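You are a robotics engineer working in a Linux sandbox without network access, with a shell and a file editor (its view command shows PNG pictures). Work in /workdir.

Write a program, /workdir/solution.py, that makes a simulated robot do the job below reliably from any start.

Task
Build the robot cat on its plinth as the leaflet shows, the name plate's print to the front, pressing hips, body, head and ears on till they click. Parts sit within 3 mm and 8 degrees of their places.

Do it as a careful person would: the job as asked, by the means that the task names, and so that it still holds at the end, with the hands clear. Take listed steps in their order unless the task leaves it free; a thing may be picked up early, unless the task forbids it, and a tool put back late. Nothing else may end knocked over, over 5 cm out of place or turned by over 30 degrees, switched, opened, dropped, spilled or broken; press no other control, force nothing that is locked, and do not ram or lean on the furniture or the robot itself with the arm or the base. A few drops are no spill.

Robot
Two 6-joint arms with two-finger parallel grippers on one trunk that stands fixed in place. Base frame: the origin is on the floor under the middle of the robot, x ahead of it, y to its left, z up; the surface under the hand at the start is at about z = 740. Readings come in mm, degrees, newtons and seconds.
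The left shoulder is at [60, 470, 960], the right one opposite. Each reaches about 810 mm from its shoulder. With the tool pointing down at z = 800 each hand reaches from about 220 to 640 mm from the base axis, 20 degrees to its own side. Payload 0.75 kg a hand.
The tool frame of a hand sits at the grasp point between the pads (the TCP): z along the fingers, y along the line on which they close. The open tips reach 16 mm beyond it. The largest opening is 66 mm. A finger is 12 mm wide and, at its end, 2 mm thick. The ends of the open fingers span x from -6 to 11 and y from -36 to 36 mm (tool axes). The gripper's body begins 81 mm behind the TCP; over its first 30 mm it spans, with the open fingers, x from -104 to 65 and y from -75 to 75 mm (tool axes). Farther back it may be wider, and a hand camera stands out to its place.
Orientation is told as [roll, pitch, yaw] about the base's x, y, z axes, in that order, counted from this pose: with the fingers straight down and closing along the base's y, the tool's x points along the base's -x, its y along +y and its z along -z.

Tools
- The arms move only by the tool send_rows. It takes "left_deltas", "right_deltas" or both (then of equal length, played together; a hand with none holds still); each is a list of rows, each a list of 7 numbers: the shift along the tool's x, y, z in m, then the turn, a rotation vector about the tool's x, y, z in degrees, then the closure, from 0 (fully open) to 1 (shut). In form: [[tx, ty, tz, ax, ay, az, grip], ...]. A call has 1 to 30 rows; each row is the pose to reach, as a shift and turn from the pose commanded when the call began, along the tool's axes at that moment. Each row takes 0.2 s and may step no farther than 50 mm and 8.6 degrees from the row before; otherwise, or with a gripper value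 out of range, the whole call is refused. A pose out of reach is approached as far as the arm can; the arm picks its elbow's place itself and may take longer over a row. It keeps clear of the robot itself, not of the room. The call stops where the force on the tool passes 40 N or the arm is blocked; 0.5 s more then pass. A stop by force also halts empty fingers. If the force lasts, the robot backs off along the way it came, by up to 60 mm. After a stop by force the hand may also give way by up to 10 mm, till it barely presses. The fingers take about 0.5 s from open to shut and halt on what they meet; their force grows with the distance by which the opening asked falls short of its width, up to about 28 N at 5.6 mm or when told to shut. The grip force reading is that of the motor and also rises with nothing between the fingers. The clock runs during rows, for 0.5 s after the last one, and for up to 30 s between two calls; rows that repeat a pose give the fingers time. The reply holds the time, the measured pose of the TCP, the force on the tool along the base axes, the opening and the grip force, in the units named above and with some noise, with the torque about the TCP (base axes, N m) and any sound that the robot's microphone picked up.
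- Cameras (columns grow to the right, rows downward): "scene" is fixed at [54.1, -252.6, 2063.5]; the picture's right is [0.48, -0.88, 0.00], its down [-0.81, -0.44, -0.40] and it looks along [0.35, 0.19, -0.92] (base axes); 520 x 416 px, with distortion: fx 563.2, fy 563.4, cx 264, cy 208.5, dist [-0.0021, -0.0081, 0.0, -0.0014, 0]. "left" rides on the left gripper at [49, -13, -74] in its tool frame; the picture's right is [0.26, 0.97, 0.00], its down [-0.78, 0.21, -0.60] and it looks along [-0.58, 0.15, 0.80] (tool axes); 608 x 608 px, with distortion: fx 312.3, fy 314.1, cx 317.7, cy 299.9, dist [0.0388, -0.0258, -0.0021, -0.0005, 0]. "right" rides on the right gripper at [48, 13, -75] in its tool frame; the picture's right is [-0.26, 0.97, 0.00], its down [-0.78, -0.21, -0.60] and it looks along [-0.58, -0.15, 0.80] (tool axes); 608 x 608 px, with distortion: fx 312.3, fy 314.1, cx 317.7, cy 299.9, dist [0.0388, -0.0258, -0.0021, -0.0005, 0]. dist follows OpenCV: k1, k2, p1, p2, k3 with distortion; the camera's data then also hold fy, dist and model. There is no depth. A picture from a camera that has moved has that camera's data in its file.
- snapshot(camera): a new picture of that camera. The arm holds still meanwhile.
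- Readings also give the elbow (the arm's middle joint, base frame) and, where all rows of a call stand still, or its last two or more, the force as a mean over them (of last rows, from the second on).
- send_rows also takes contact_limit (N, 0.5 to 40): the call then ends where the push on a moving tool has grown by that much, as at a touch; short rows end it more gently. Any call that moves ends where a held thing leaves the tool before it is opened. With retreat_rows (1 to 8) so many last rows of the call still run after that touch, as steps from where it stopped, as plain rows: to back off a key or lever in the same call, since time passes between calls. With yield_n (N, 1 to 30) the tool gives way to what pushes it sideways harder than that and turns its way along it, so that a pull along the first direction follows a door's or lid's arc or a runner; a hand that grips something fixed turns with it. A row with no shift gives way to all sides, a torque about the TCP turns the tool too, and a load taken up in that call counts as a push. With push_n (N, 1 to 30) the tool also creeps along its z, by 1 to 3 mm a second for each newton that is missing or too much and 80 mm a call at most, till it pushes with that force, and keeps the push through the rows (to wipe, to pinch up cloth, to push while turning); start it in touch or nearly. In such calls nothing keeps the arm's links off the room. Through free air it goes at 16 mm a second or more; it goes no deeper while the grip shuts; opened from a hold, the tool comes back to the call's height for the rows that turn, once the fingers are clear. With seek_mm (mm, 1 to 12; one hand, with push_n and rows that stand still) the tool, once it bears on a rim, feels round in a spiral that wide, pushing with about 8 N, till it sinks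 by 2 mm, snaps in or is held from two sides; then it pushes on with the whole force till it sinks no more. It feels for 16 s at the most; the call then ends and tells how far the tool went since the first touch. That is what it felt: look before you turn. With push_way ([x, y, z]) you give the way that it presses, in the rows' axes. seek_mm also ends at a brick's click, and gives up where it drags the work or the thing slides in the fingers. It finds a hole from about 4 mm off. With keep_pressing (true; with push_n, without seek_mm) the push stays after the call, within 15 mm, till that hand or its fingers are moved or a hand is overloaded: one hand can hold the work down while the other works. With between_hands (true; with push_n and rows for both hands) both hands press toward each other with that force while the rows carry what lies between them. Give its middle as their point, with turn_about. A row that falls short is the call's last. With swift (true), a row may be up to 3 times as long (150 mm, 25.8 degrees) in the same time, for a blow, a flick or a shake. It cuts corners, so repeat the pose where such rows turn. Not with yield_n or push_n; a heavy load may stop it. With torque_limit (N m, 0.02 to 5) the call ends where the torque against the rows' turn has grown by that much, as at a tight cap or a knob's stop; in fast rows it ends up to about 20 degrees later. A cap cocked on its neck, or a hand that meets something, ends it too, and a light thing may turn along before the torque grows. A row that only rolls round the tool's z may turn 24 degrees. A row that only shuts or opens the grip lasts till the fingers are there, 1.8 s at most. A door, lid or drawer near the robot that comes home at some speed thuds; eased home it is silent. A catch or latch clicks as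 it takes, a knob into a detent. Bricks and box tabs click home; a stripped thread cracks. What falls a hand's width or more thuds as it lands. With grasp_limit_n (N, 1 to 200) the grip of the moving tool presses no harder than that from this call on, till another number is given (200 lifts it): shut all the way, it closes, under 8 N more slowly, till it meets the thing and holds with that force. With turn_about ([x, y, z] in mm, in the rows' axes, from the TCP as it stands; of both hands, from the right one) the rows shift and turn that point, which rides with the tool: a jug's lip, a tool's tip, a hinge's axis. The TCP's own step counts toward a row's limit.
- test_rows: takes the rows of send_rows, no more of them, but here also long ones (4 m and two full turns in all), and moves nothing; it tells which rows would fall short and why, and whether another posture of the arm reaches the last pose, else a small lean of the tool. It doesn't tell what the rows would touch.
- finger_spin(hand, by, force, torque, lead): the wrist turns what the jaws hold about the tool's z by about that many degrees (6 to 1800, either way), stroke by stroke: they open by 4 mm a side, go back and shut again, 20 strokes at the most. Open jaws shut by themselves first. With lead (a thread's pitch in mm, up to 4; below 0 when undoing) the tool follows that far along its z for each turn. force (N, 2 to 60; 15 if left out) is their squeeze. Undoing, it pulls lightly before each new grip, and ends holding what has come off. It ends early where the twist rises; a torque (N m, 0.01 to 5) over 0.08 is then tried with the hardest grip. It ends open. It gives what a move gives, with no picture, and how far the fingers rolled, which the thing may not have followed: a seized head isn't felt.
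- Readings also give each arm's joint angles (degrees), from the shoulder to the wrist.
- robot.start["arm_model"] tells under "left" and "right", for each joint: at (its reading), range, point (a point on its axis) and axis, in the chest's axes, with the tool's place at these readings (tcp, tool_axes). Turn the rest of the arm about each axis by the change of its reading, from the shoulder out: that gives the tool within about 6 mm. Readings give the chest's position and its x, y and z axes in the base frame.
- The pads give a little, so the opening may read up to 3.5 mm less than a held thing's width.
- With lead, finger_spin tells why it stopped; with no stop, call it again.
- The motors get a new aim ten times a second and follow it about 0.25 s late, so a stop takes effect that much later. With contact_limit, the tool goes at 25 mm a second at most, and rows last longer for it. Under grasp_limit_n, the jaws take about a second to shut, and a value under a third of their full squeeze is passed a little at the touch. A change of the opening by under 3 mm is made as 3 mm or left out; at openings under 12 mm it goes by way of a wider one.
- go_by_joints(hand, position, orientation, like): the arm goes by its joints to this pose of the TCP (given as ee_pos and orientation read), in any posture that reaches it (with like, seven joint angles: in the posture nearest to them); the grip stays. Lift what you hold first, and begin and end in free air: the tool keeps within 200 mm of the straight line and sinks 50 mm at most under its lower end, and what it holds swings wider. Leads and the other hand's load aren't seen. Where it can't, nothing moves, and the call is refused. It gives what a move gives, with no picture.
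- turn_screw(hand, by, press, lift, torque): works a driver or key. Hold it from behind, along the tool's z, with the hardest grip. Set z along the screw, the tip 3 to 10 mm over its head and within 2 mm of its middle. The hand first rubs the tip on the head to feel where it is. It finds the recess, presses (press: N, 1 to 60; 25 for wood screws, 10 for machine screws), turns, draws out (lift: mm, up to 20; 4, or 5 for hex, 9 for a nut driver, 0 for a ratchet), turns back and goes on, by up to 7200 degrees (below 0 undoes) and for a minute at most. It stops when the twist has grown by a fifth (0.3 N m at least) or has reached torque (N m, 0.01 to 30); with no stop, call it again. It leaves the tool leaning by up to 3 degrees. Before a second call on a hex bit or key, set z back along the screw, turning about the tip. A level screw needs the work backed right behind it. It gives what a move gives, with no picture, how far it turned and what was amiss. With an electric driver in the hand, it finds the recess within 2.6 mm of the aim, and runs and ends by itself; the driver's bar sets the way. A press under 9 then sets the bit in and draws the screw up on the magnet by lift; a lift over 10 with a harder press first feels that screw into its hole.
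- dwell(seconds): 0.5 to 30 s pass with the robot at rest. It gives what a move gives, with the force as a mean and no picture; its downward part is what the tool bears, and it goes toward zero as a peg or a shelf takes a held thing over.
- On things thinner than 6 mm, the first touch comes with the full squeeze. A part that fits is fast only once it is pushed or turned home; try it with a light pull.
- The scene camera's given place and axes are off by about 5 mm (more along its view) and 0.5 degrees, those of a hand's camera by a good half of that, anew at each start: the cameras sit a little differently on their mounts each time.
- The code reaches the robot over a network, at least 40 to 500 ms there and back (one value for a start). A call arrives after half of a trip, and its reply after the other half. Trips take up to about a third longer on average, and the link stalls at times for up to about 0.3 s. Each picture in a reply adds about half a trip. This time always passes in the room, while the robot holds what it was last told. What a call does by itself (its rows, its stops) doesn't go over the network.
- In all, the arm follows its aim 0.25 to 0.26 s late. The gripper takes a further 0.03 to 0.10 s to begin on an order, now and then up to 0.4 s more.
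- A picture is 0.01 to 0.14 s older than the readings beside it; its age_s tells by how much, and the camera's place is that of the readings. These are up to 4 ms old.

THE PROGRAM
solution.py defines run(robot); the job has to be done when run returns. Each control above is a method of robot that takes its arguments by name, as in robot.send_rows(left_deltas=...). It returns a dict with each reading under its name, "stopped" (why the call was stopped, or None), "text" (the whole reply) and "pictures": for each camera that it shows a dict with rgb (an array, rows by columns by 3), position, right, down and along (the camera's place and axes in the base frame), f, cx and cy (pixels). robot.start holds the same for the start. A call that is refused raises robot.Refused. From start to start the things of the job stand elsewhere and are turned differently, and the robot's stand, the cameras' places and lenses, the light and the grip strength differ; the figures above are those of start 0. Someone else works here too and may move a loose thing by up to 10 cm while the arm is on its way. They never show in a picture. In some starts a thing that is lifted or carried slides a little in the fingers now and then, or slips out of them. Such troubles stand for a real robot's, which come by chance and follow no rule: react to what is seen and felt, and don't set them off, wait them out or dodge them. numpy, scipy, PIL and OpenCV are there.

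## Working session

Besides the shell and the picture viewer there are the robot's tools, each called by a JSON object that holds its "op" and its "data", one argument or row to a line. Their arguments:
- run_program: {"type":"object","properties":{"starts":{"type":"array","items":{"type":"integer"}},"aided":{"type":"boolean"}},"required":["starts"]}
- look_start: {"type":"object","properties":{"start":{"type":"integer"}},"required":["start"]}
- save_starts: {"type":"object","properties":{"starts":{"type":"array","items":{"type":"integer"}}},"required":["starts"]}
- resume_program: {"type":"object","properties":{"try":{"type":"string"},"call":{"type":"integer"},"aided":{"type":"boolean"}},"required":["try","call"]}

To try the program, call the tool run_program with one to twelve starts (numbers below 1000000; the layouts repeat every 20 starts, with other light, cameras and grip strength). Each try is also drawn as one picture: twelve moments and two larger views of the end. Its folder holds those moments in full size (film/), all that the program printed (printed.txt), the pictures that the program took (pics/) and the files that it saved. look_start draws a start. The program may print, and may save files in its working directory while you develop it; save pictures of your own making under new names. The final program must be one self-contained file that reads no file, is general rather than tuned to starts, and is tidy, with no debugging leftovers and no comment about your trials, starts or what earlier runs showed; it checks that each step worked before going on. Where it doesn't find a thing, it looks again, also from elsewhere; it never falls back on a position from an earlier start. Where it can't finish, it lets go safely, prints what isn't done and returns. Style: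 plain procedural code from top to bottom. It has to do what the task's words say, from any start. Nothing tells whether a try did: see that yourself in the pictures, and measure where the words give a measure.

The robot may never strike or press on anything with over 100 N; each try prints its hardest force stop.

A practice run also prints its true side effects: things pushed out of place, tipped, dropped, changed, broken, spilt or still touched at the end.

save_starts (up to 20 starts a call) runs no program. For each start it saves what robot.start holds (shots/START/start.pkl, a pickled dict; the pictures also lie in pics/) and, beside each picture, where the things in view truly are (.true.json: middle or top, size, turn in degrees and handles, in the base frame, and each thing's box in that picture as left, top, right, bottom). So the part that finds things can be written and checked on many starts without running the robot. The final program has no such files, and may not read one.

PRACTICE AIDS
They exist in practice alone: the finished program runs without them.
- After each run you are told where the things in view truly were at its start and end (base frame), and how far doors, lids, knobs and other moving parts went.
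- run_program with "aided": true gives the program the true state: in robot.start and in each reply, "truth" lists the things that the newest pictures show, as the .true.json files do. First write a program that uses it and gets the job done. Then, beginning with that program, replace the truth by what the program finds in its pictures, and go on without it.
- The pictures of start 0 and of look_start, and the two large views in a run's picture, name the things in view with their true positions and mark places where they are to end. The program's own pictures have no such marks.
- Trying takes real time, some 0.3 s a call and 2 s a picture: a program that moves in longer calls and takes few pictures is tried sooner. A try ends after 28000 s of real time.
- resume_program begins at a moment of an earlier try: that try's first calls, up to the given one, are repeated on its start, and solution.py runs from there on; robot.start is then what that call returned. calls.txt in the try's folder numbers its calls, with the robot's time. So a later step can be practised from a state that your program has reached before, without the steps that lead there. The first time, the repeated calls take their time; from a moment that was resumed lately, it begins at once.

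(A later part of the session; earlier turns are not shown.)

View /workdir/start0/pics/000_scene.png

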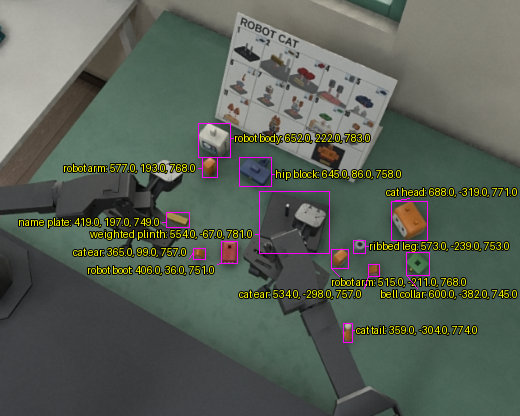

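```bash
cd /workdir && cat dev/base0.py dev/path0.py dev/ex4.py dev/fing.py dev/cal0.py; ls view
```

```text
import pickle, time
import numpy as np
import cv2
from scipy.spatial.transform import Rotation as Rot

DOWN = np.diag([-1.0, 1.0, -1.0])
LOG = []
S = {}

def rpy(r, p, y):
    return Rot.from_euler('xyz', [r, p, y], degrees=True).as_matrix() @ DOWN

def pose(rep, h):
    return np.array(rep[h + '_ee_pos'], float), rpy(*rep[h + '_orientation'])

def note(tag, rep):
    S['rep'] = rep
    LOG.append((tag, {k: v for k, v in rep.items()}, {h: (S['cmd'][h][0].copy(), S['cmd'][h][1].copy()) for h in ('left', 'right')}))

def init(robot):
    S['robot'] = robot
    S['cmd'] = {h: pose(robot.start, h) for h in ('left', 'right')}
    S['cam'] = {}
    for h in ('left', 'right'):
        if h in robot.start['pictures']:
            p, R = pose(robot.start, h)
            c = robot.start['pictures'][h]
            S['cam'][h] = (R.T @ (c['position'] - p), R.T @ np.array([c['right'], c['down'], c['along']]).T)
    note('start', robot.start)

def move(h, p, R, grip=0.0, step=30.0, astep=6.0, hold=0, **kw):
    p = np.array(p, float)
    while True:
        p0, R0 = S['cmd'][h]
        d = R0.T @ (p - p0)
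        rv = Rot.from_matrix(R0.T @ R).as_rotvec(degrees=True)
        n = int(max(1, np.ceil(np.linalg.norm(d) / step), np.ceil(np.linalg.norm(rv) / astep)))
        m = min(n, 30 - hold)
        rows = [list(d * i / n / 1000) + list(rv * i / n) + [grip] for i in range(1, m + 1)]
        rows += [rows[-1]] * hold
        rep = S['robot'].send_rows(**{h + '_deltas': [[float(x) for x in r] for r in rows]}, **kw)
        S['cmd'][h] = (p0 + R0 @ d * m / n, R0 @ Rot.from_rotvec(rv * m / n, degrees=True).as_matrix())
        note('move', rep)
        if rep['stopped']:
            print('STOP', rep['stopped'])
            return rep
        if m == n:
            return rep

def snap(h, tag='snap'):
    rep = S['robot'].snapshot(camera=h)
    note(tag, rep)
    return rep

def view_pose(h, target, R, dist, uv):
    t, Rc = S['cam'][h]
    r = np.array([(uv[0] - 317.7) / 312.3, (uv[1] - 299.9) / 314.1, 1.0])
    r /= np.linalg.norm(r)
    return np.array(target, float) - R @ (t + Rc @ r * dist)

def save():
    pickle.dump(LOG, open('log.pkl', 'wb'))
QLO = np.array([-170, -95, 16, -170, 8, -170.]); QHI = np.array([170, 67, 170, 170, 122, 170.])
def ikok(h, p, R):
    q = ik(h, p, R)
    return q if q is not None and (q > QLO).all() and (q < QHI).all() else None

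def follow(h, poses, grip=0.0, hold=0, **kw):
    poses = list(poses) + [poses[-1]] * hold
    while poses:
        part, poses = poses[:30], poses[30:]
        p0, R0 = S['cmd'][h]
        rows = [[float(x) for x in list(R0.T @ (p - p0) / 1000) + list(Rot.from_matrix(R0.T @ R).as_rotvec(degrees=True)) + [grip]] for p, R in part]
        rep = S['robot'].send_rows(**{h + '_deltas': rows}, **kw)
        S['cmd'][h] = part[-1]
        note('move', rep)
        if rep['stopped'] or 'out of reach' in rep['text']:
            print('STOP', rep['stopped'], [l for l in rep['text'].split('\n') if 'reach' in l])
            if rep['stopped']: return rep
    return rep

def jpath(h, a, b, step=35.0, astep=7.0):
    qa, qb = ik(h, *a), ik(h, *b)
    n = 1
    while True:
        ps = [fk(h, qa + (qb - qa) * i / n) for i in range(n + 1)]
        if all(np.linalg.norm(u[0] - v[0]) < step and Rot.from_matrix(u[1].T @ v[1]).magnitude() < np.radians(astep) for u, v in zip(ps, ps[1:])):
            return ps[1:]
        n += 1

def line(a, b, step=10.0):
    rv = Rot.from_matrix(a[1].T @ b[1]).as_rotvec()
    n = int(max(1, np.ceil(np.linalg.norm(b[0] - a[0]) / step), np.ceil(np.degrees(np.linalg.norm(rv)) / 6)))
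    return [(a[0] + (b[0] - a[0]) * i / n, a[1] @ Rot.from_rotvec(rv * i / n).as_matrix()) for i in range(1, n + 1)]

def boxpts(lo, hi, step=15):
    g = np.meshgrid(*[np.linspace(l, u, int(np.ceil((u - l) / step)) + 1) for l, u in zip(lo, hi)])
    return np.array([x.ravel() for x in g]).T
GP = np.vstack([boxpts([-104, -25, -125], [0, 25, -78]), boxpts([-40, -75, -125], [40, 75, -78]), boxpts([30, -30, -110], [65, 30, -62]),
                boxpts([-8, 30, -30], [12, 45, 16], 8), boxpts([-8, -45, -30], [12, -30, 16], 8), boxpts([-30, 30, -80], [30, 65, -30]), boxpts([-30, -65, -80], [30, -30, -30]),
                boxpts([-35, -35, -240], [35, 35, -120], 25)])
def clearance(p, R, things):
    P = p + GP @ R.T
    c = (P[:, 2] - 740).min()
    for t in things:
        q = np.abs((P - t['centre']) @ rot(2, t['yaw'])) - np.array(t['size']) / 2
        c = min(c, np.linalg.norm(np.maximum(q, 0), axis=1).min())
    n = np.cross([41, -406, 0], [-139, -3, -270.]); n /= np.linalg.norm(n); n *= -np.sign(n[0])
    m = (P[:, 1] > -160) & (P[:, 1] < 310) & (P[:, 2] < 1070)
    if m.any(): c = min(c, ((P[m] - [756, -130, 744]) @ n).min())
    return c

def goto(h, p, R, things, grip=0.0):
    a = S['cmd'][h]
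    for up in (0, 40, 80, 120, 160):
        way = [a]
        if up:
            for u, V in (a, (p, R)):
                for back in (0, 15, 30, 60):
                    d = shoulder(h) - u; d[2] = 0
                    w = u + [0, 0, up] + d / np.linalg.norm(d) * (back + up / 4)
                    if ikok(h, w, V) is not None:
                        way.append((w, V)); break
        way.append((p, R))
        ps = sum([jpath(h, u, v) for u, v in zip(way, way[1:])], [])
        if min(clearance(u, V, things) for u, V in ps) > 24:
            return follow(h, ps, grip, hold=2)
    print('no path'); return None
def run(robot):
    init(robot)
    np.set_printoptions(precision=2,suppress=True,linewidth=200)
    things = robot.start['truth']
    h='right'
    out=open('out.txt','w')
    def show(tag,r):
        p,R=pose(r,h)
        print(tag,ik(h,p,R)-q0,p,r[h+'_contact_force'],r['time_s'],r['stopped'],[l for l in r['text'].split('\n') if not l.startswith(('left_','right_','chest','time','right joints'))],file=out)
    try:
        R=rpy(0,-20,20); p=np.array([600,-480,775.])
        goto(h,p+[0,0,90],R,things,1.0)
        q0=ik(h,p,R)
        show('arrive',follow(h,line(S['cmd'][h],(p,R)),1.0))
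        for k in range(4): show('zero',follow(h,[S['cmd'][h]],1.0))
        for k in range(3): show('zero x5',follow(h,[S['cmd'][h]],1.0,hold=4))
        qm=ik(h,*pose(S['rep'],h)); qc=qm-[0,1.0,0,0.3,0.4,0]
        show('centre',follow(h,[fk(h,qc)],1.0))
        for k in range(8): show('wiggle',follow(h,[fk(h,qc+[0,0.1*(-1)**k,0,0,0,0])],1.0))
        for k in range(6): show('wiggle big',follow(h,[fk(h,qc+[0,0.6*(-1)**k,0,0,0,0])],1.0))
        for k in range(8): show('waist',follow(h,[fk(h,qc+[0.05*(k+1),0,0,0,0,0])],1.0))
        show('back',follow(h,[(p,R)],1.0))
        show('contact',follow(h,line((p,R),(p-[0,0,40],R),2),1.0,contact_limit=5))
        for k in range(2): show('zero',follow(h,[S['cmd'][h]],1.0))
        for k in range(4): show('down3',follow(h,[(S['cmd'][h][0]-[0,0,3],R)],1.0))
        for k in range(8): show('up8',follow(h,[(S['cmd'][h][0]+[0,0,8],R)],1.0))
        show('push',follow(h,[S['cmd'][h]],1.0,hold=20,push_n=8,push_way=[float(x) for x in R.T@[0,0,-1]]))
        for k in range(2): show('zero',follow(h,[S['cmd'][h]],1.0))
        show('seek',follow(h,[S['cmd'][h]],1.0,hold=3,push_n=8,seek_mm=4,push_way=[float(x) for x in R.T@[0,0,-1]]))
        for k in range(2): show('zero',follow(h,[S['cmd'][h]],1.0))
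        show('up',follow(h,line(S['cmd'][h],(S['cmd'][h][0]+[0,0,80],R)),1.0))
    finally:
        save(); out.close()
for f in('src/a_head.py','src/b_arm.py','src/c_solids.py','src/e_vision.py','dev/geo.py'): exec(open(f).read())
import pickle
np.set_printoptions(precision=2,suppress=True,linewidth=200)
def tool(r,h):
    o=r[h+'_orientation'];return shift(*r[h+'_ee_pos'])@turn(2,o[2])@turn(1,o[1])@turn(0,o[0])@turn(1,180)
V=[];E={h:[] for h in HANDS}
for s in range(20):
    d=pickle.load(open(f'shots/{s}/start.pkl','rb'))
    for h in HANDS:
        v=mkview(d['pictures'][h],h);E[h].append(inverse(tool(d,h))@v['pose']);V.append(dict(v,key=(s,h),gap=d[h+'_finger_gap']))
for h in HANDS:
    m=np.mean(E[h],0);U,_,W=np.linalg.svd(m[:3,:3]);m[:3,:3]=U@W;E[h]=m
for s in(0,6,13):
    for t,r,c in pickle.load(open(f'runs/005_start{s}/log.pkl','rb')):
        if t.startswith('finger') and float(t.split()[2])>10: h=t.split()[1];V.append(dict(mkview(r['pictures'][h],h),key=(s,h),gap=float(t.split()[2])))
keys=sorted(set(v['key'] for v in V));X={k:np.zeros(6) for k in keys}
def pts(p): return np.array([[x,y,16] for x in p[0:2] for y in p[2:4]]+[[x,y,-30] for x in p[4:6] for y in p[6:8]],float)
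p=np.array([-3,9,0,2,-15.5,20,4,14.]);p0=p.copy()
KN={(2,'left'):[4.72,-1.18,-3.78,0.08,0.19,0.04],(2,'right'):[-0.42,-2.4,0.47,0.06,-0.22,0.03]}
for it,(reach,blur) in enumerate([(14,5),(12,4),(10,3),(8,2),(8,2),(6,1.5),(5,1),(4,1),(4,.8),(4,.8)]):
    M=make_model([(DARK,pts(p))]);M['sharp'][:]=False;N=8+6*len(keys);H=np.zeros((N,N));b=np.zeros(N);sup=[];ims=[]
    for v in V:
        k=v['key'];h=k[1];piv=E[h][:3,3]
        M2=make_model([(DARK,pts(p)*[1,-1,1])]);M2['sharp'][:]=False
        items=[dict(model=m,pose=shift(0,s*v['gap']/2,0),free={},weight=1) for m,s in((M,1),(M2,-1))]
        v['pose']=motion(X[k],piv)@E[h]
        if it in(0,1,3) and v['gap']>60:
            v['free']={'c':freedom(piv,[3,3,3,0,0,0])};X[k][:3]+=fit([v],items,25)['x']['c']*3;v['pose']=motion(X[k],piv)@E[h]
        v['free']={'c':freedom(v['pose'][:3,3],np.ones(6))}
        e=measure([v],items,{'c':slice(0,6)},np.zeros(6),reach,3)
        vote=e['good']*np.exp(-e['where']**2/2/blur**2);m=e['points'][:,2]>-15;w=vote.sum(1)/(vote.sum(1)+.12)*.3/blur**2*m;r=(vote*e['where']).sum(1)/(vote.sum(1)+1e-9)
        sup.append((((abs(e['where'])<1.)*e['good']).max(1)>.15)[m].mean())
        J=np.zeros((len(r),N));c=8+6*keys.index(k);J[:,c:c+6]=e['rate']
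        for i,(mm,s) in enumerate(((M,1),(M2,-1))):
            q=e['item']==i;en=mm['ends'][e['edge'][q]];A,B=mm['points'][en.T];t=(np.linalg.norm(e['points'][q]-[0,s*v['gap']/2,0]-A,axis=1)/np.linalg.norm(B-A,axis=1))[:,None]
            for a in range(8):
                dp=(pts(p+np.eye(8)[a])-pts(p))*[1,s,1];J[q,a]=(((1-t)*dp[en[:,0]]+t*dp[en[:,1]])*e['pull'][q]).sum(1)
        H+=(J.T*w)@J;b+=J.T@(w*r)
        if it==9 and k[0]==6 and v['gap']>30 and not 40<v['gap']<60: ims.append(overlay(v,v['pose'],items,[i['pose'] for i in items],[0,1],600))
    for a,s in enumerate([3,3,.02,.3,3,3,3,3]): H[a,a]+=1/s**2;b[a]-=(p-p0)[a]/s**2
    for i,k in enumerate(keys):
        s=np.array([.25,.25,.25,.05,.05,.15] if k in KN else [2.5,2.5,2.5,.2,.2,.2]);c=np.arange(6)+8+6*i;H[c,c]+=1/s**2;b[c]-=(X[k]-KN.get(k,0))/s**2
    x=np.linalg.solve(H,b);p+=x[:8]
    for i,k in enumerate(keys): X[k]+=x[8+6*i:14+6*i]
    print(it,p,np.mean(sup).round(2),np.sort(sup)[:4])
A=np.array(list(X.values()));print(A.mean(0),A.std(0),abs(A).max(0));print([X[k] for k in KN]);sheet(ims,'view/a.png',3)
d=pickle.load(open('shots/0/start.pkl','rb'));d2=pickle.load(open('shots/8/start.pkl','rb'))
for dd,uv in((d,(20,232)),(d,(330,405)),(d2,(470,170)),(d2,(485,400))):
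  c=dd['pictures']['scene'];r=c['right']*(uv[0]-c['cx'])/c['f']+c['down']*(uv[1]-c['cy'])/c['f']+c['along'];print([c['position']+r*(z-c['position'][2])/r[2] for z in(790,833)])
for f in('src/a_head.py','src/c_solids.py','src/e_vision.py','dev/geo.py'): exec(open(f).read())
import pickle,time
np.set_printoptions(precision=2,suppress=True,linewidth=200)
M={n:geo_model(n,g[0]) for n,g in GEO.items()};F=finger_model()
def tool(r,h):
    o=r[h+'_orientation'];return shift(*r[h+'_ee_pos'])@turn(2,o[2])@turn(1,o[1])@turn(0,o[0])@turn(1,180)
D=[];ims=[]
for run in('004_start2','005_start0','005_start6','005_start13'):
  L=pickle.load(open(f'runs/{run}/log.pkl','rb'))
  things=[t for t in L[0][1]['truth'] if t['name'] in KIND]
  for tag,r,cmd in L:
    if 'time_s' in r: last=r
    if not(tag.startswith('v ') or tag=='fric'): continue
    h=list(r['pictures'])[0];v=mkview(r['pictures'][h],h);T=tool(last,h)
    items=[dict(model=M[KIND[t['name']]],pose=true_pose(t,M),free=[],weight=1,kind=KIND[t['name']]) for t in things]
    fing=[dict(model=F,pose=T@np.diag([1,s,1,1.])@shift(0,33,0),free=[0],weight=0,grow=5) for s in(-1,1)]
    t0=time.time()
    # coarse: rotation search on colour maps
    e=visible_edges(v,v['pose'],items+fing,[i['pose'] for i in items+fing],5)
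    cs=[c for c in set(e['colour'])-{PRINT,STEEL}]
    maps=np.zeros((10,608,608),np.float32)
    for c in cs: maps[c]=cv2.GaussianBlur(likeness(v['image'],c),(0,0),3)
    d=np.linalg.norm(e['points']-v['pose'][:3,3],axis=1)[:,None]
    best=(-1e9,)
    for a in np.arange(-9,9.1,1):
        for b in np.arange(-9,9.1,1):
            C=v['pose']@turn(0,a)@turn(1,b);sc=0
            for s in(-1,1):
                px=np.clip(project(v,apply(inverse(C),e['points']+s*e['out']*d*0.016)),0,607).astype(int)
                sc-=s*maps[e['colour'],px[:,1],px[:,0]].sum()
            if sc>best[0]: best=(sc,C,a,b)
    given=v['pose'];G=best[1]@inverse(given);v['pose']=best[1]
    for f in fing: f['pose']=G@f['pose']
    piv=np.median(e['points'],0)
    for k in range(2):
        res=fit([v],items+fing,[freedom(piv,[5,5,5,2,2,2])],20)
        v['pose']=res['cameras'][0]
        for f,P in zip(fing,res['poses'][-2:]): f['pose']=P
    if tag!='fric' or len(D)%9==0:
        print(len(D),tag,step_to(given,v['pose']),int(res['count'].sum()),round(res['support'].sum()/res['count'].sum(),2))
        ims.append(overlay(v,v['pose'],items+fing,res['poses'],size=240));cv2.putText(ims[-1],str(len(D)),(3,14),0,0.5,(0,255,255),1)
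    v['image']=r['pictures'][h]['rgb']
    D.append(dict(run=run,tag=tag,view=v,given=given,tool=T,q=last[h+'_joint angles'],cmd=cmd[h],force=last[h+'_contact_force'],items=[(i['kind'],i['pose']) for i in items],hand=h,ok=res['support'].sum()/res['count'].sum()))
pickle.dump(D,open('dev/cal.pkl','wb'));sheet(ims,'view/a.png',8)
a.png
b.png
c.png
d.png
lay.txt
sc0.png
sc1.png
```

```bash
cd /workdir && cat dev/cal2.py dev/cal3.py; cat runs/006_start2/printed.txt | head -150; cat shots/0/pics/*scene*.true.json | head -60
```

```text
for f in('src/a_head.py','src/b_arm.py','src/c_solids.py','src/e_vision.py','dev/geo.py'): exec(open(f).read())
import pickle,json,sys
PAR=json.load(open('dev/par.json'));M={n:geo_model(n,PAR[n]) for n in GEO};D=pickle.load(open('dev/cal.pkl','rb'))
ims=[]
for a in sys.argv[1:]:
    j,k=a.split(':');d=D[int(j)];v=d['view']
    items=[dict(model=M[kk],pose=P,free=[],weight=kk==k) for kk,P in d['items']]
    z=min([i for i in range(15) if d['items'][i][0]==k],key=lambda i:np.linalg.norm(d['items'][i][1][:3,3]-v['pose'][:3,3]))
    ims.append(overlay(v,v['pose'],items,[i['pose'] for i in items],[z],480,8))
sheet(ims,'view/a.png',4)
for f in('src/a_head.py','src/b_arm.py'): exec(open(f).read())
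import pickle
np.set_printoptions(precision=2,suppress=True,linewidth=200)
D=pickle.load(open('dev/cal.pkl','rb'))
AX=[2,1,1,2,1,2]
def grav(h,q):
    F=links(h,q);s=-SIDE[h]
    ms=[(1,0.8,apply(F[1],[20,0,200])),(2,0.75,apply(F[2],[0,0,180])),(4,0.12,apply(F[4],[0,0,45])),(5,0.62,apply(F[6],[-15,0,-100]))]
    return np.array([sum(np.cross(c-F[j][:3,3],[0,0,-9.81e-3*m])@F[j][:3,AX[j]] for k,m,c in ms if k>=j)*(s if AX[j]==2 else 1) for j in range(6)])
for d in D:
    h=d['hand'];d['qj']=np.array(d['q'])[[0,1,3,4,5,6]];d['qe']=joints_for(h,d['tool']);d['qc']=joints_for(h,frame(*d['cmd'][1].T,d['cmd'][0]));d['g']=grav(h,d['qj'])
    d['dir']=np.tanh((d['qc']-d['qj']+[0,.7,0,.25,.35,0])/[.1,.3,.2,.15,.15,.15])
E={}
for h in HANDS:
    m=np.mean([inverse(d['tool'])@d['given'] for d in D if d['hand']==h],0);U,_,W=np.linalg.svd(m[:3,:3]);m[:3,:3]=U@W;E[h]=m
for d in D: d['qg']=joints_for(d['hand'],d['given']@inverse(E[d['hand']]))
def cam(d,x,src):
    h=d['hand'];q=d[src]
    return motion(x[12:18],SHOULDER[h])@links(h,q+x[:6]+x[18:24]*d['g']+x[24:30]*d['dir']+x[30:36]*np.tanh(d['g']/0.03)+x[36:42]*(q-[30,40,80,0,60,0])/100)[-1]@motion(x[6:12],E[h][:3,3])@E[h]
def go(G,name,sig,src='qj',show=False):
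    sig=np.array(sig,float);u=sig>0
    W=[np.linalg.cholesky(np.linalg.inv(np.linalg.inv(d['H']*0.1)+np.diag([.7,.7,.7,.15,.15,.15])**2)).T for d in G]
    def full(y): x=np.zeros(42);x[u]=y*sig[u];return x
    def res(y): return np.concatenate([w@step_to(cam(d,full(y),src),d['view']['pose']) for d,w in zip(G,W)]+[y])
    s=least_squares(res,np.zeros(u.sum()));x=full(s.x)
    R=np.array([step_to(cam(d,x,src)@shift(0,-30,110),d['view']['pose']@shift(0,-30,110)) for d in G])
    print(name,src,round(s.cost*2/len(G)/6,2),np.median(abs(R),0)*1.48)
    if show: print(x.reshape(7,6))
    return R
Z=[0]*6;O=[3]*6;HE=[3,3,3,.4,.4,.4];B=[3,3,3,1,1,0];C=[0,.3,.3,1,1,0];K=[.5]*6
for h in HANDS:
    G=[d for d in D if d['run']=='004_start2' and d['hand']==h]
    go(G,'off+he',O+HE+Z+Z+Z+Z+Z);go(G,'+base',O+HE+B+Z+Z+Z+Z);go(G,'+sag',O+HE+Z+C+Z+Z+Z);go(G,'+dir',O+HE+Z+Z+K+Z+Z);go(G,'+gsign',O+HE+Z+Z+Z+[0,0,0,.5,.5,.5]+Z);go(G,'+gain',O+HE+Z+Z+Z+Z+[1]*6)
    for src in('qj','qe','qg'): go(G,'all',O+HE+B+C+K+[0,0,0,.5,.5,.5]+[1]*6,src,src=='qj')
G=[d for d in D if d['run']=='005_start0']
q0=None
for d in G:
    qt=joints_for('right',d['view']['pose']@inverse(E['right']))
    if q0 is None: q0=qt-d['qg']
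    print(d['qc']-G[0]['qc'],qt-q0-G[0]['qg'],qt-d['qg']-q0)
STOP stopped in row 4 (right hand): the force on the tool changed by as much as was asked; the commanded pose now lies on the row's line, as far along as the tool got []
{"time_s": 0.0, "things": [{"name": "weighted plinth", "centre": [554.0, -67.0, 781.0], "size": [150.0, 128.0, 83.0], "yaw": -77.0, "tilt": 0, "foot_top_z": [740.0, 823.0], "box": [259, 191, 329, 253]}, {"name": "robot boot", "centre": [406.0, 36.0, 751.0], "size": [36.0, 52.0, 22.0], "yaw": -63.0, "tilt": 0, "foot_top_z": [740.0, 762.0], "box": [221, 241, 237, 263]}, {"name": "ribbed leg", "centre": [438.0, -41.0, 753.0], "size": [25.0, 24.0, 26.0], "yaw": -96.0, "tilt": 0, "foot_top_z": [740.0, 766.0]}, {"name": "robot arm", "centre": [577.0, 193.0, 768.0], "size": [22.0, 28.0, 56.0], "yaw": 76.0, "tilt": 0, "foot_top_z": [740.0, 796.0], "box": [202, 157, 217, 177]}, {"name": "robot boot", "centre": [401.0, -186.0, 751.0], "size": [36.0, 52.0, 22.0], "yaw": -61.0, "tilt": 0, "foot_top_z": [740.0, 762.0]}, {"name": "ribbed leg", "centre": [573.0, -239.0, 753.0], "size": [25.0, 24.0, 26.0], "yaw": -86.0, "tilt": 0, "foot_top_z": [740.0, 766.0], "box": [353, 240, 365, 253]}, {"name": "robot arm", "centre": [515.0, -211.0, 768.0], "size": [22.0, 28.0, 56.0], "yaw": -110.0, "tilt": 0, "foot_top_z": [740.0, 796.0], "box": [331, 249, 348, 268]}, {"name": "cat tail", "centre": [359.0, -304.0, 774.0], "size": [22.0, 29.0, 69.0], "yaw": -50.0, "tilt": 0, "foot_top_z": [740.0, 809.0], "box": [343, 323, 352, 342]}, {"name": "bell collar", "centre": [600.0, -382.0, 745.0], "size": [44.0, 48.0, 10.0], "yaw": -109.0, "tilt": 0, "foot_top_z": [740.0, 750.0], "box": [406, 252, 429, 275]}, {"name": "name plate", "centre": [419.0, 197.0, 749.0], "size": [56.0,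 16.0, 18.0], "yaw": -83.0, "tilt": 0, "foot_top_z": [740.0, 758.0], "box": [166, 212, 189, 227]}, {"name": "hip block", "centre": [645.0, 86.0, 758.0], "size": [78.0, 74.0, 36.0], "yaw": -96.0, "tilt": 0, "foot_top_z": [740.0, 776.0], "box": [239, 157, 271, 186]}, {"name": "robot body", "centre": [652.0, 222.0, 783.0], "size": [82.0, 48.0, 86.0], "yaw": -91.0, "tilt": 0, "foot_top_z": [740.0, 826.0], "box": [198, 123, 230, 157]}, {"name": "cat head", "centre": [688.0, -319.0, 771.0], "size": [76.0, 52.0, 63.0], "yaw": -125.0, "tilt": 0, "foot_top_z": [740.0, 803.0], "box": [391, 201, 427, 240]}, {"name": "cat ear", "centre": [365.0, 99.0, 757.0], "size": [26.0, 18.0, 34.0], "yaw": -69.0, "tilt": 0, "foot_top_z": [740.0, 774.0], "box": [193, 248, 205, 259]}, {"name": "cat ear", "centre": [534.0, -298.0, 757.0], "size": [26.0, 18.0, 34.0], "yaw": -67.0, "tilt": 0, "foot_top_z": [740.0, 774.0], "box": [368, 264, 379, 276]}]}
```

```bash
cd /workdir && cat dev/leaf.py; cat runs/006_start2/out.txt | cut -c1-200; python3 - <<'E'
import pickle
L=pickle.load(open('runs/004_start2/log.pkl','rb'))
print([t for t,r,c in L if t!='move'])
E
ls runs/003_start2/pics | head -30
```

```text
import pickle,numpy as np
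d=pickle.load(open('shots/0/start.pkl','rb'))
def ray(p,u,v):
    r=p['right']*(u-p['cx'])/p['f']+p['down']*(v-p['cy'])/p['fy']+p['along']; return p['position'],r/np.linalg.norm(r)
def tri(rs):
    A=sum(np.eye(3)-np.outer(r,r) for o,r in rs); b=sum((np.eye(3)-np.outer(r,r))@o for o,r in rs); return np.linalg.solve(A,b)
S=d['pictures']['scene'];L=d['pictures']['left']
for a,b in [((237,13),(341,606)),((397,79),(65,579)),((354,181),(136,377))]:
    print(tri([ray(S,*a),ray(L,*b)]))
arrive [ 0.   -0.39 -0.37  1.28  0.62 -0.85] [ 602.2 -477.2  780.5] [4.0, -0.3, 4.6] 6.5 None []
zero [ 0.   -0.35 -0.37  1.3   0.59 -0.87] [ 602.2 -477.2  780.2] [4.3, -0.6, 5.4] 7.5 None []
zero [ 0.   -0.35 -0.37  1.3   0.59 -0.87] [ 602.2 -477.2  780.2] [2.8, 0.5, 6.0] 8.5 None []
zero [ 0.   -0.35 -0.37  1.3   0.59 -0.87] [ 602.2 -477.2  780.2] [3.9, 0.1, 5.2] 9.5 None []
zero [ 0.   -0.35 -0.37  1.3   0.59 -0.87] [ 602.2 -477.2  780.2] [3.4, -0.3, 4.7] 10.6 None []
zero x5 [ 0.   -0.35 -0.37  1.3   0.59 -0.87] [ 602.2 -477.2  780.2] [2.7, -0.5, 4.3] 12.4 None []
zero x5 [ 0.   -0.35 -0.37  1.3   0.59 -0.87] [ 602.2 -477.2  780.2] [3.6, -0.4, 4.7] 14.2 None []
zero x5 [ 0.   -0.35 -0.37  1.3   0.59 -0.87] [ 602.2 -477.2  780.2] [3.4, -0.3, 4.8] 16.1 None []
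centre [-0.03 -0.26 -0.46  1.85  0.44 -1.27] [ 603.2 -476.6  780.2] [1.3, -0.3, -1.9] 17.1 None []
wiggle [-0.   -0.28 -0.44  1.79  0.42 -1.1 ] [ 603.2 -476.5  780.3] [0.7, -0.8, -0.9] 18.1 None []
wiggle [-0.03 -0.28 -0.42  1.96  0.46 -1.26] [ 603.  -476.4  780.2] [0.8, 0.2, -3.5] 19.1 None []
wiggle [-0.03 -0.28 -0.42  1.96  0.46 -1.26] [ 603.  -476.4  780.2] [2.1, -0.7, -1.6] 20.1 None []
wiggle [-0.03 -0.28 -0.42  1.96  0.46 -1.26] [ 603.  -476.4  780.2] [2.3, 0.3, -3.1] 21.1 None []
wiggle [-0.03 -0.28 -0.42  1.96  0.46 -1.26] [ 603.  -476.4  780.2] [2.8, -0.9, -1.4] 22.1 None []
wiggle [-0.03 -0.28 -0.42  1.96  0.46 -1.26] [ 603.  -476.4  780.2] [2.5, 0.6, -4.0] 23.1 None []
wiggle [-0.03 -0.28 -0.42  1.96  0.46 -1.26] [ 603.  -476.4  780.2] [2.6, -0.7, -1.9] 24.2 None []
wiggle [-0.03 -0.28 -0.42  1.96  0.46 -1.26] [ 603.  -476.4  780.2] [2.3, -0.7, -3.0] 25.2 None []
wiggle big [ 0.02 -0.31 -0.35  2.1   0.35 -1.16] [ 603.1 -475.8  780.3] [-0.3, 0.0, 0.7] 26.2 None []
wiggle big [ 0.   -0.31 -0.34  2.05  0.57 -1.41] [ 602.3 -475.8  780. ] [1.6, -0.3, -4.4] 27.2 None []
wiggle big [ 0.   -0.29 -0.4   2.14  0.4  -1.29] [ 603.2 -475.8  780.3] [4.5, -1.1, 1.0] 28.2 None []
wiggle big [-0.01 -0.3  -0.34  2.27  0.27 -1.42] [ 603.3 -475.8  780.3] [7.3, -0.2, -5.1] 29.3 None []
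wiggle big [-0.   -0.28 -0.41  1.84  0.51 -0.86] [ 602.7 -476.3  780. ] [-8.4, 0.4, 0.1] 30.3 None []
wiggle big [-0.04 -0.27 -0.45  2.28  0.74 -1.81] [ 602.4 -475.6  780.1] [-2.9, 1.2, -5.2] 31.3 None []
waist [-0.   -0.28 -0.43  2.44  0.43 -1.91] [ 603.4 -475.3  780.5] [2.8, -0.8, -1.8] 32.4 None []
waist [ 0.01 -0.25 -0.46  2.22  0.59 -1.72] [ 602.9 -475.4  780.1] [-3.7, -0.5, -2.7] 33.4 None []
waist [ 0.01 -0.25 -0.46  2.22  0.59 -1.72] [ 602.9 -475.4  780.1] [-3.6, 0.0, -1.2] 34.5 None []
waist [ 0.01 -0.26 -0.45  2.17  0.56 -1.59] [ 602.9 -475.5  780.1] [-8.4, -0.6, -2.7] 35.5 None []
waist [ 0.15 -0.34 -0.3   2.27  0.53 -1.55] [ 602.4 -474.   780.2] [-6.4, -0.3, -2.6] 36.5 None []
waist [ 0.15 -0.34 -0.3   2.27  0.53 -1.55] [ 602.4 -474.   780.2] [-6.6, 0.2, -2.7] 37.5 None []
waist [ 0.15 -0.34 -0.3   2.27  0.53 -1.55] [ 602.4 -474.   780.2] [-7.2, -0.3, -1.3] 38.5 None []
waist [ 0.31 -0.3  -0.4   2.07  0.63 -1.22] [ 602.5 -472.8  780.2] [-4.9, 0.2, -1.6] 39.6 None []
back [ 0.27 -0.23 -0.44  1.4   0.32 -1.  ] [ 603.2 -474.8  779.7] [-0.1, 0.8, 3.9] 40.7 None []
contact [ 0.18  0.44 -0.4   1.6  -0.02 -1.16] [ 602.  -475.4  773.6] [-0.5, 0.8, -2.4] 42.4 stopped in row 4 (right hand): the force on the tool changed by as much as was asked; the commanded pose now
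zero [ 0.18  0.44 -0.4   1.6  -0.02 -1.16] [ 602.  -475.4  773.6] [-1.8, 0.3, -0.9] 43.4 None []
zero [ 0.18  0.44 -0.4   1.6  -0.02 -1.16] [ 602.  -475.4  773.6] [-1.0, 0.6, -1.6] 44.5 None []
down3 [ 0.2   0.41 -0.34  1.71 -0.14 -1.24] [ 602.1 -475.1  773.7] [-3.1, 1.6, 2.3] 45.5 None []
down3 [ 0.18  0.38 -0.31  1.93 -0.29 -1.45] [ 602.6 -475.1  774.1] [-4.9, 0.8, 4.5] 46.5 None []
down3 [ 0.16  0.49 -0.41  2.06 -0.51 -1.66] [ 603.6 -475.2  773.8] [-6.0, 0.0, 4.8] 47.5 None []
down3 [ 0.18  0.78 -0.38  2.09 -0.97 -1.64] [ 604.  -475.4  771.4] [-5.8, 0.7, 5.2] 48.5 None []
up8 [ 0.2   0.81 -0.34  1.98 -0.61 -1.53] [ 602.4 -475.   770.5] [-1.4, 1.0, -1.4] 49.6 None []
up8 [ 0.17  0.84 -0.4   1.67  0.3  -1.19] [ 599.7 -475.   769.6] [3.5, -0.3, -5.0] 50.6 None []
up8 [ 0.17  0.49 -0.43  1.2   1.26 -0.73] [ 597.7 -475.   771.9] [7.7, -0.1, -7.2] 51.7 None []
up8 [ 0.19 -0.35 -0.36  0.95  2.14 -0.39] [ 597.  -474.6  778.5] [4.0, 1.1, -8.1] 52.7 None []
up8 [ 0.11 -1.36 -0.32  0.78  3.15 -0.17] [ 596.5 -474.9  786.8] [4.1, 0.1, -7.3] 53.7 None []
up8 [ 0.15 -2.22 -0.36  0.34  4.07  0.45] [ 596.1 -474.8  794. ] [0.8, -0.5, -8.7] 54.7 None []
up8 [ 0.19 -3.21 -0.34 -0.16  5.18  1.04] [ 595.  -474.6  802. ] [-1.0, 1.4, -7.7] 55.8 None []
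up8 [ 0.13 -3.89 -0.6  -0.4   6.09  1.3 ] [ 595.3 -475.2  808.7] [-1.5, 0.9, -8.4] 56.8 None []
push [ 0.11  1.58 -0.72  2.56 -1.67 -2.26] [ 606.  -475.9  766.5] [2.2, 0.1, 5.3] 61.8 None []
zero [ 0.11  1.58 -0.72  2.56 -1.67 -2.26] [ 606.  -475.9  766.5] [2.8, 0.8, 4.4] 62.9 None []
zero [ 0.11  1.58 -0.72  2.56 -1.67 -2.26] [ 606.  -475.9  766.5] [2.0, 0.0, 5.3] 63.9 None []
seek [ 0.56  1.21  2.23  2.31 -5.59 -1.73] [ 600.  -475.1  758.7] [13.4, -7.0, 9.0] 81.8 None ['the right tool went since the first touch: [-5.3, 1.0, 0.0]']
zero [ 0.54  1.21  2.22  2.38 -5.56 -1.9 ] [ 600.  -475.1  758.7] [14.7, -6.5, 7.7] 82.8 None []
zero [ 0.54  1.21  2.22  2.38 -5.56 -1.9 ] [ 600.  -475.1  758.7] [14.4, -7.5, 8.2] 83.8 None []
up [ 1.39 -5.9   2.98 -0.83  4.06  2.69] [ 584.7 -465.1  809.9] [1.1, -0.7, -7.3] 86.4 None []
['start', 'v right plinth 0 85', 'v right plinth 0 40', 'v right plinth 90 45', 'v right boot 0 85', 'v right boot 0 40', 'v right boot 90 45', 'v right boot -90 45', 'v right boot 180 50', 'v right leg 0 85', 'v right leg 0 40', 'v right leg 90 45', 'v right leg -90 45', 'v right arm 0 85', 'v right arm 0 40', 'v right arm 90 45', 'v right arm -90 45', 'v right arm 180 50', 'v right tail 0 85', 'v right tail 0 40', 'v right tail 90 45', 'v right tail -90 45', 'v right tail 180 50', 'v right collar 0 85', 'v right collar 0 40', 'v right collar 90 45', 'v right collar -90 45', 'v right collar 180 50', 'v right head 0 85', 'v right head 0 40', 'v right head 90 45', 'v right ear 0 85', 'v right ear 0 40', 'v right ear 90 45', 'v right ear -90 45', 'v right ear 180 50', 'leaf', 'leaf', 'v left plate 0 85', 'v left plate 0 40', 'v left plate 90 45', 'v left plate -90 45', 'v left plate 180 50', 'v left hip 0 85', 'v left hip 0 40', 'v left hip -90 45', 'v left body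 0 85', 'v left body 0 40', 'v left body -90 45', 'v left arm 0 85', 'v left arm 90 45', 'v left arm -90 45', 'v left arm 180 50', 'hand', 'hand', 'hand', 'hand']
000_left.json
000_left.png
000_right.json
000_right.png
000_scene.json
000_scene.png
002_right.json
002_right.png
005_left.json
005_left.png
007_left.json
007_left.png
009_left.json
009_left.png
012_left.json
012_left.png
014_left.json
014_left.png
017_left.json
017_left.png
022_right.json
022_right.png
025_right.json
025_right.png
027_right.json
027_right.png
030_right.json
030_right.png
032_right.json
032_right.png
```

```bash
cd /workdir && python3 - <<'E'
import pickle,cv2,numpy as np
L=pickle.load(open('runs/004_start2/log.pkl','rb'))
ims=[list(r['pictures'].values())[0]['rgb'][::-1,::-1,::-1] for t,r,c in L if t=='leaf']
cv2.imwrite('view/a.png',np.hstack([cv2.resize(i,None,fx=1.5,fy=1.5,interpolation=cv2.INTER_CUBIC) for i in ims]))
want=['v right plinth 0 40','v right boot 90 45','v right leg 0 40','v right tail 90 45','v right head 0 40','v left hip -90 45','v left body -90 45','v left arm 90 45','v left arm -90 45','v left plate 0 40','hand']
ims=[list(r['pictures'].values())[0]['rgb'][::-1,::-1,::-1] for t,r,c in L if t in want][:12]
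cv2.imwrite('view/b.png',np.vstack([np.hstack([cv2.resize(i,(480,480),interpolation=cv2.INTER_AREA) for i in ims[k:k+4]]) for k in(0,4,8)]))
E
```

```text
(no output)
```

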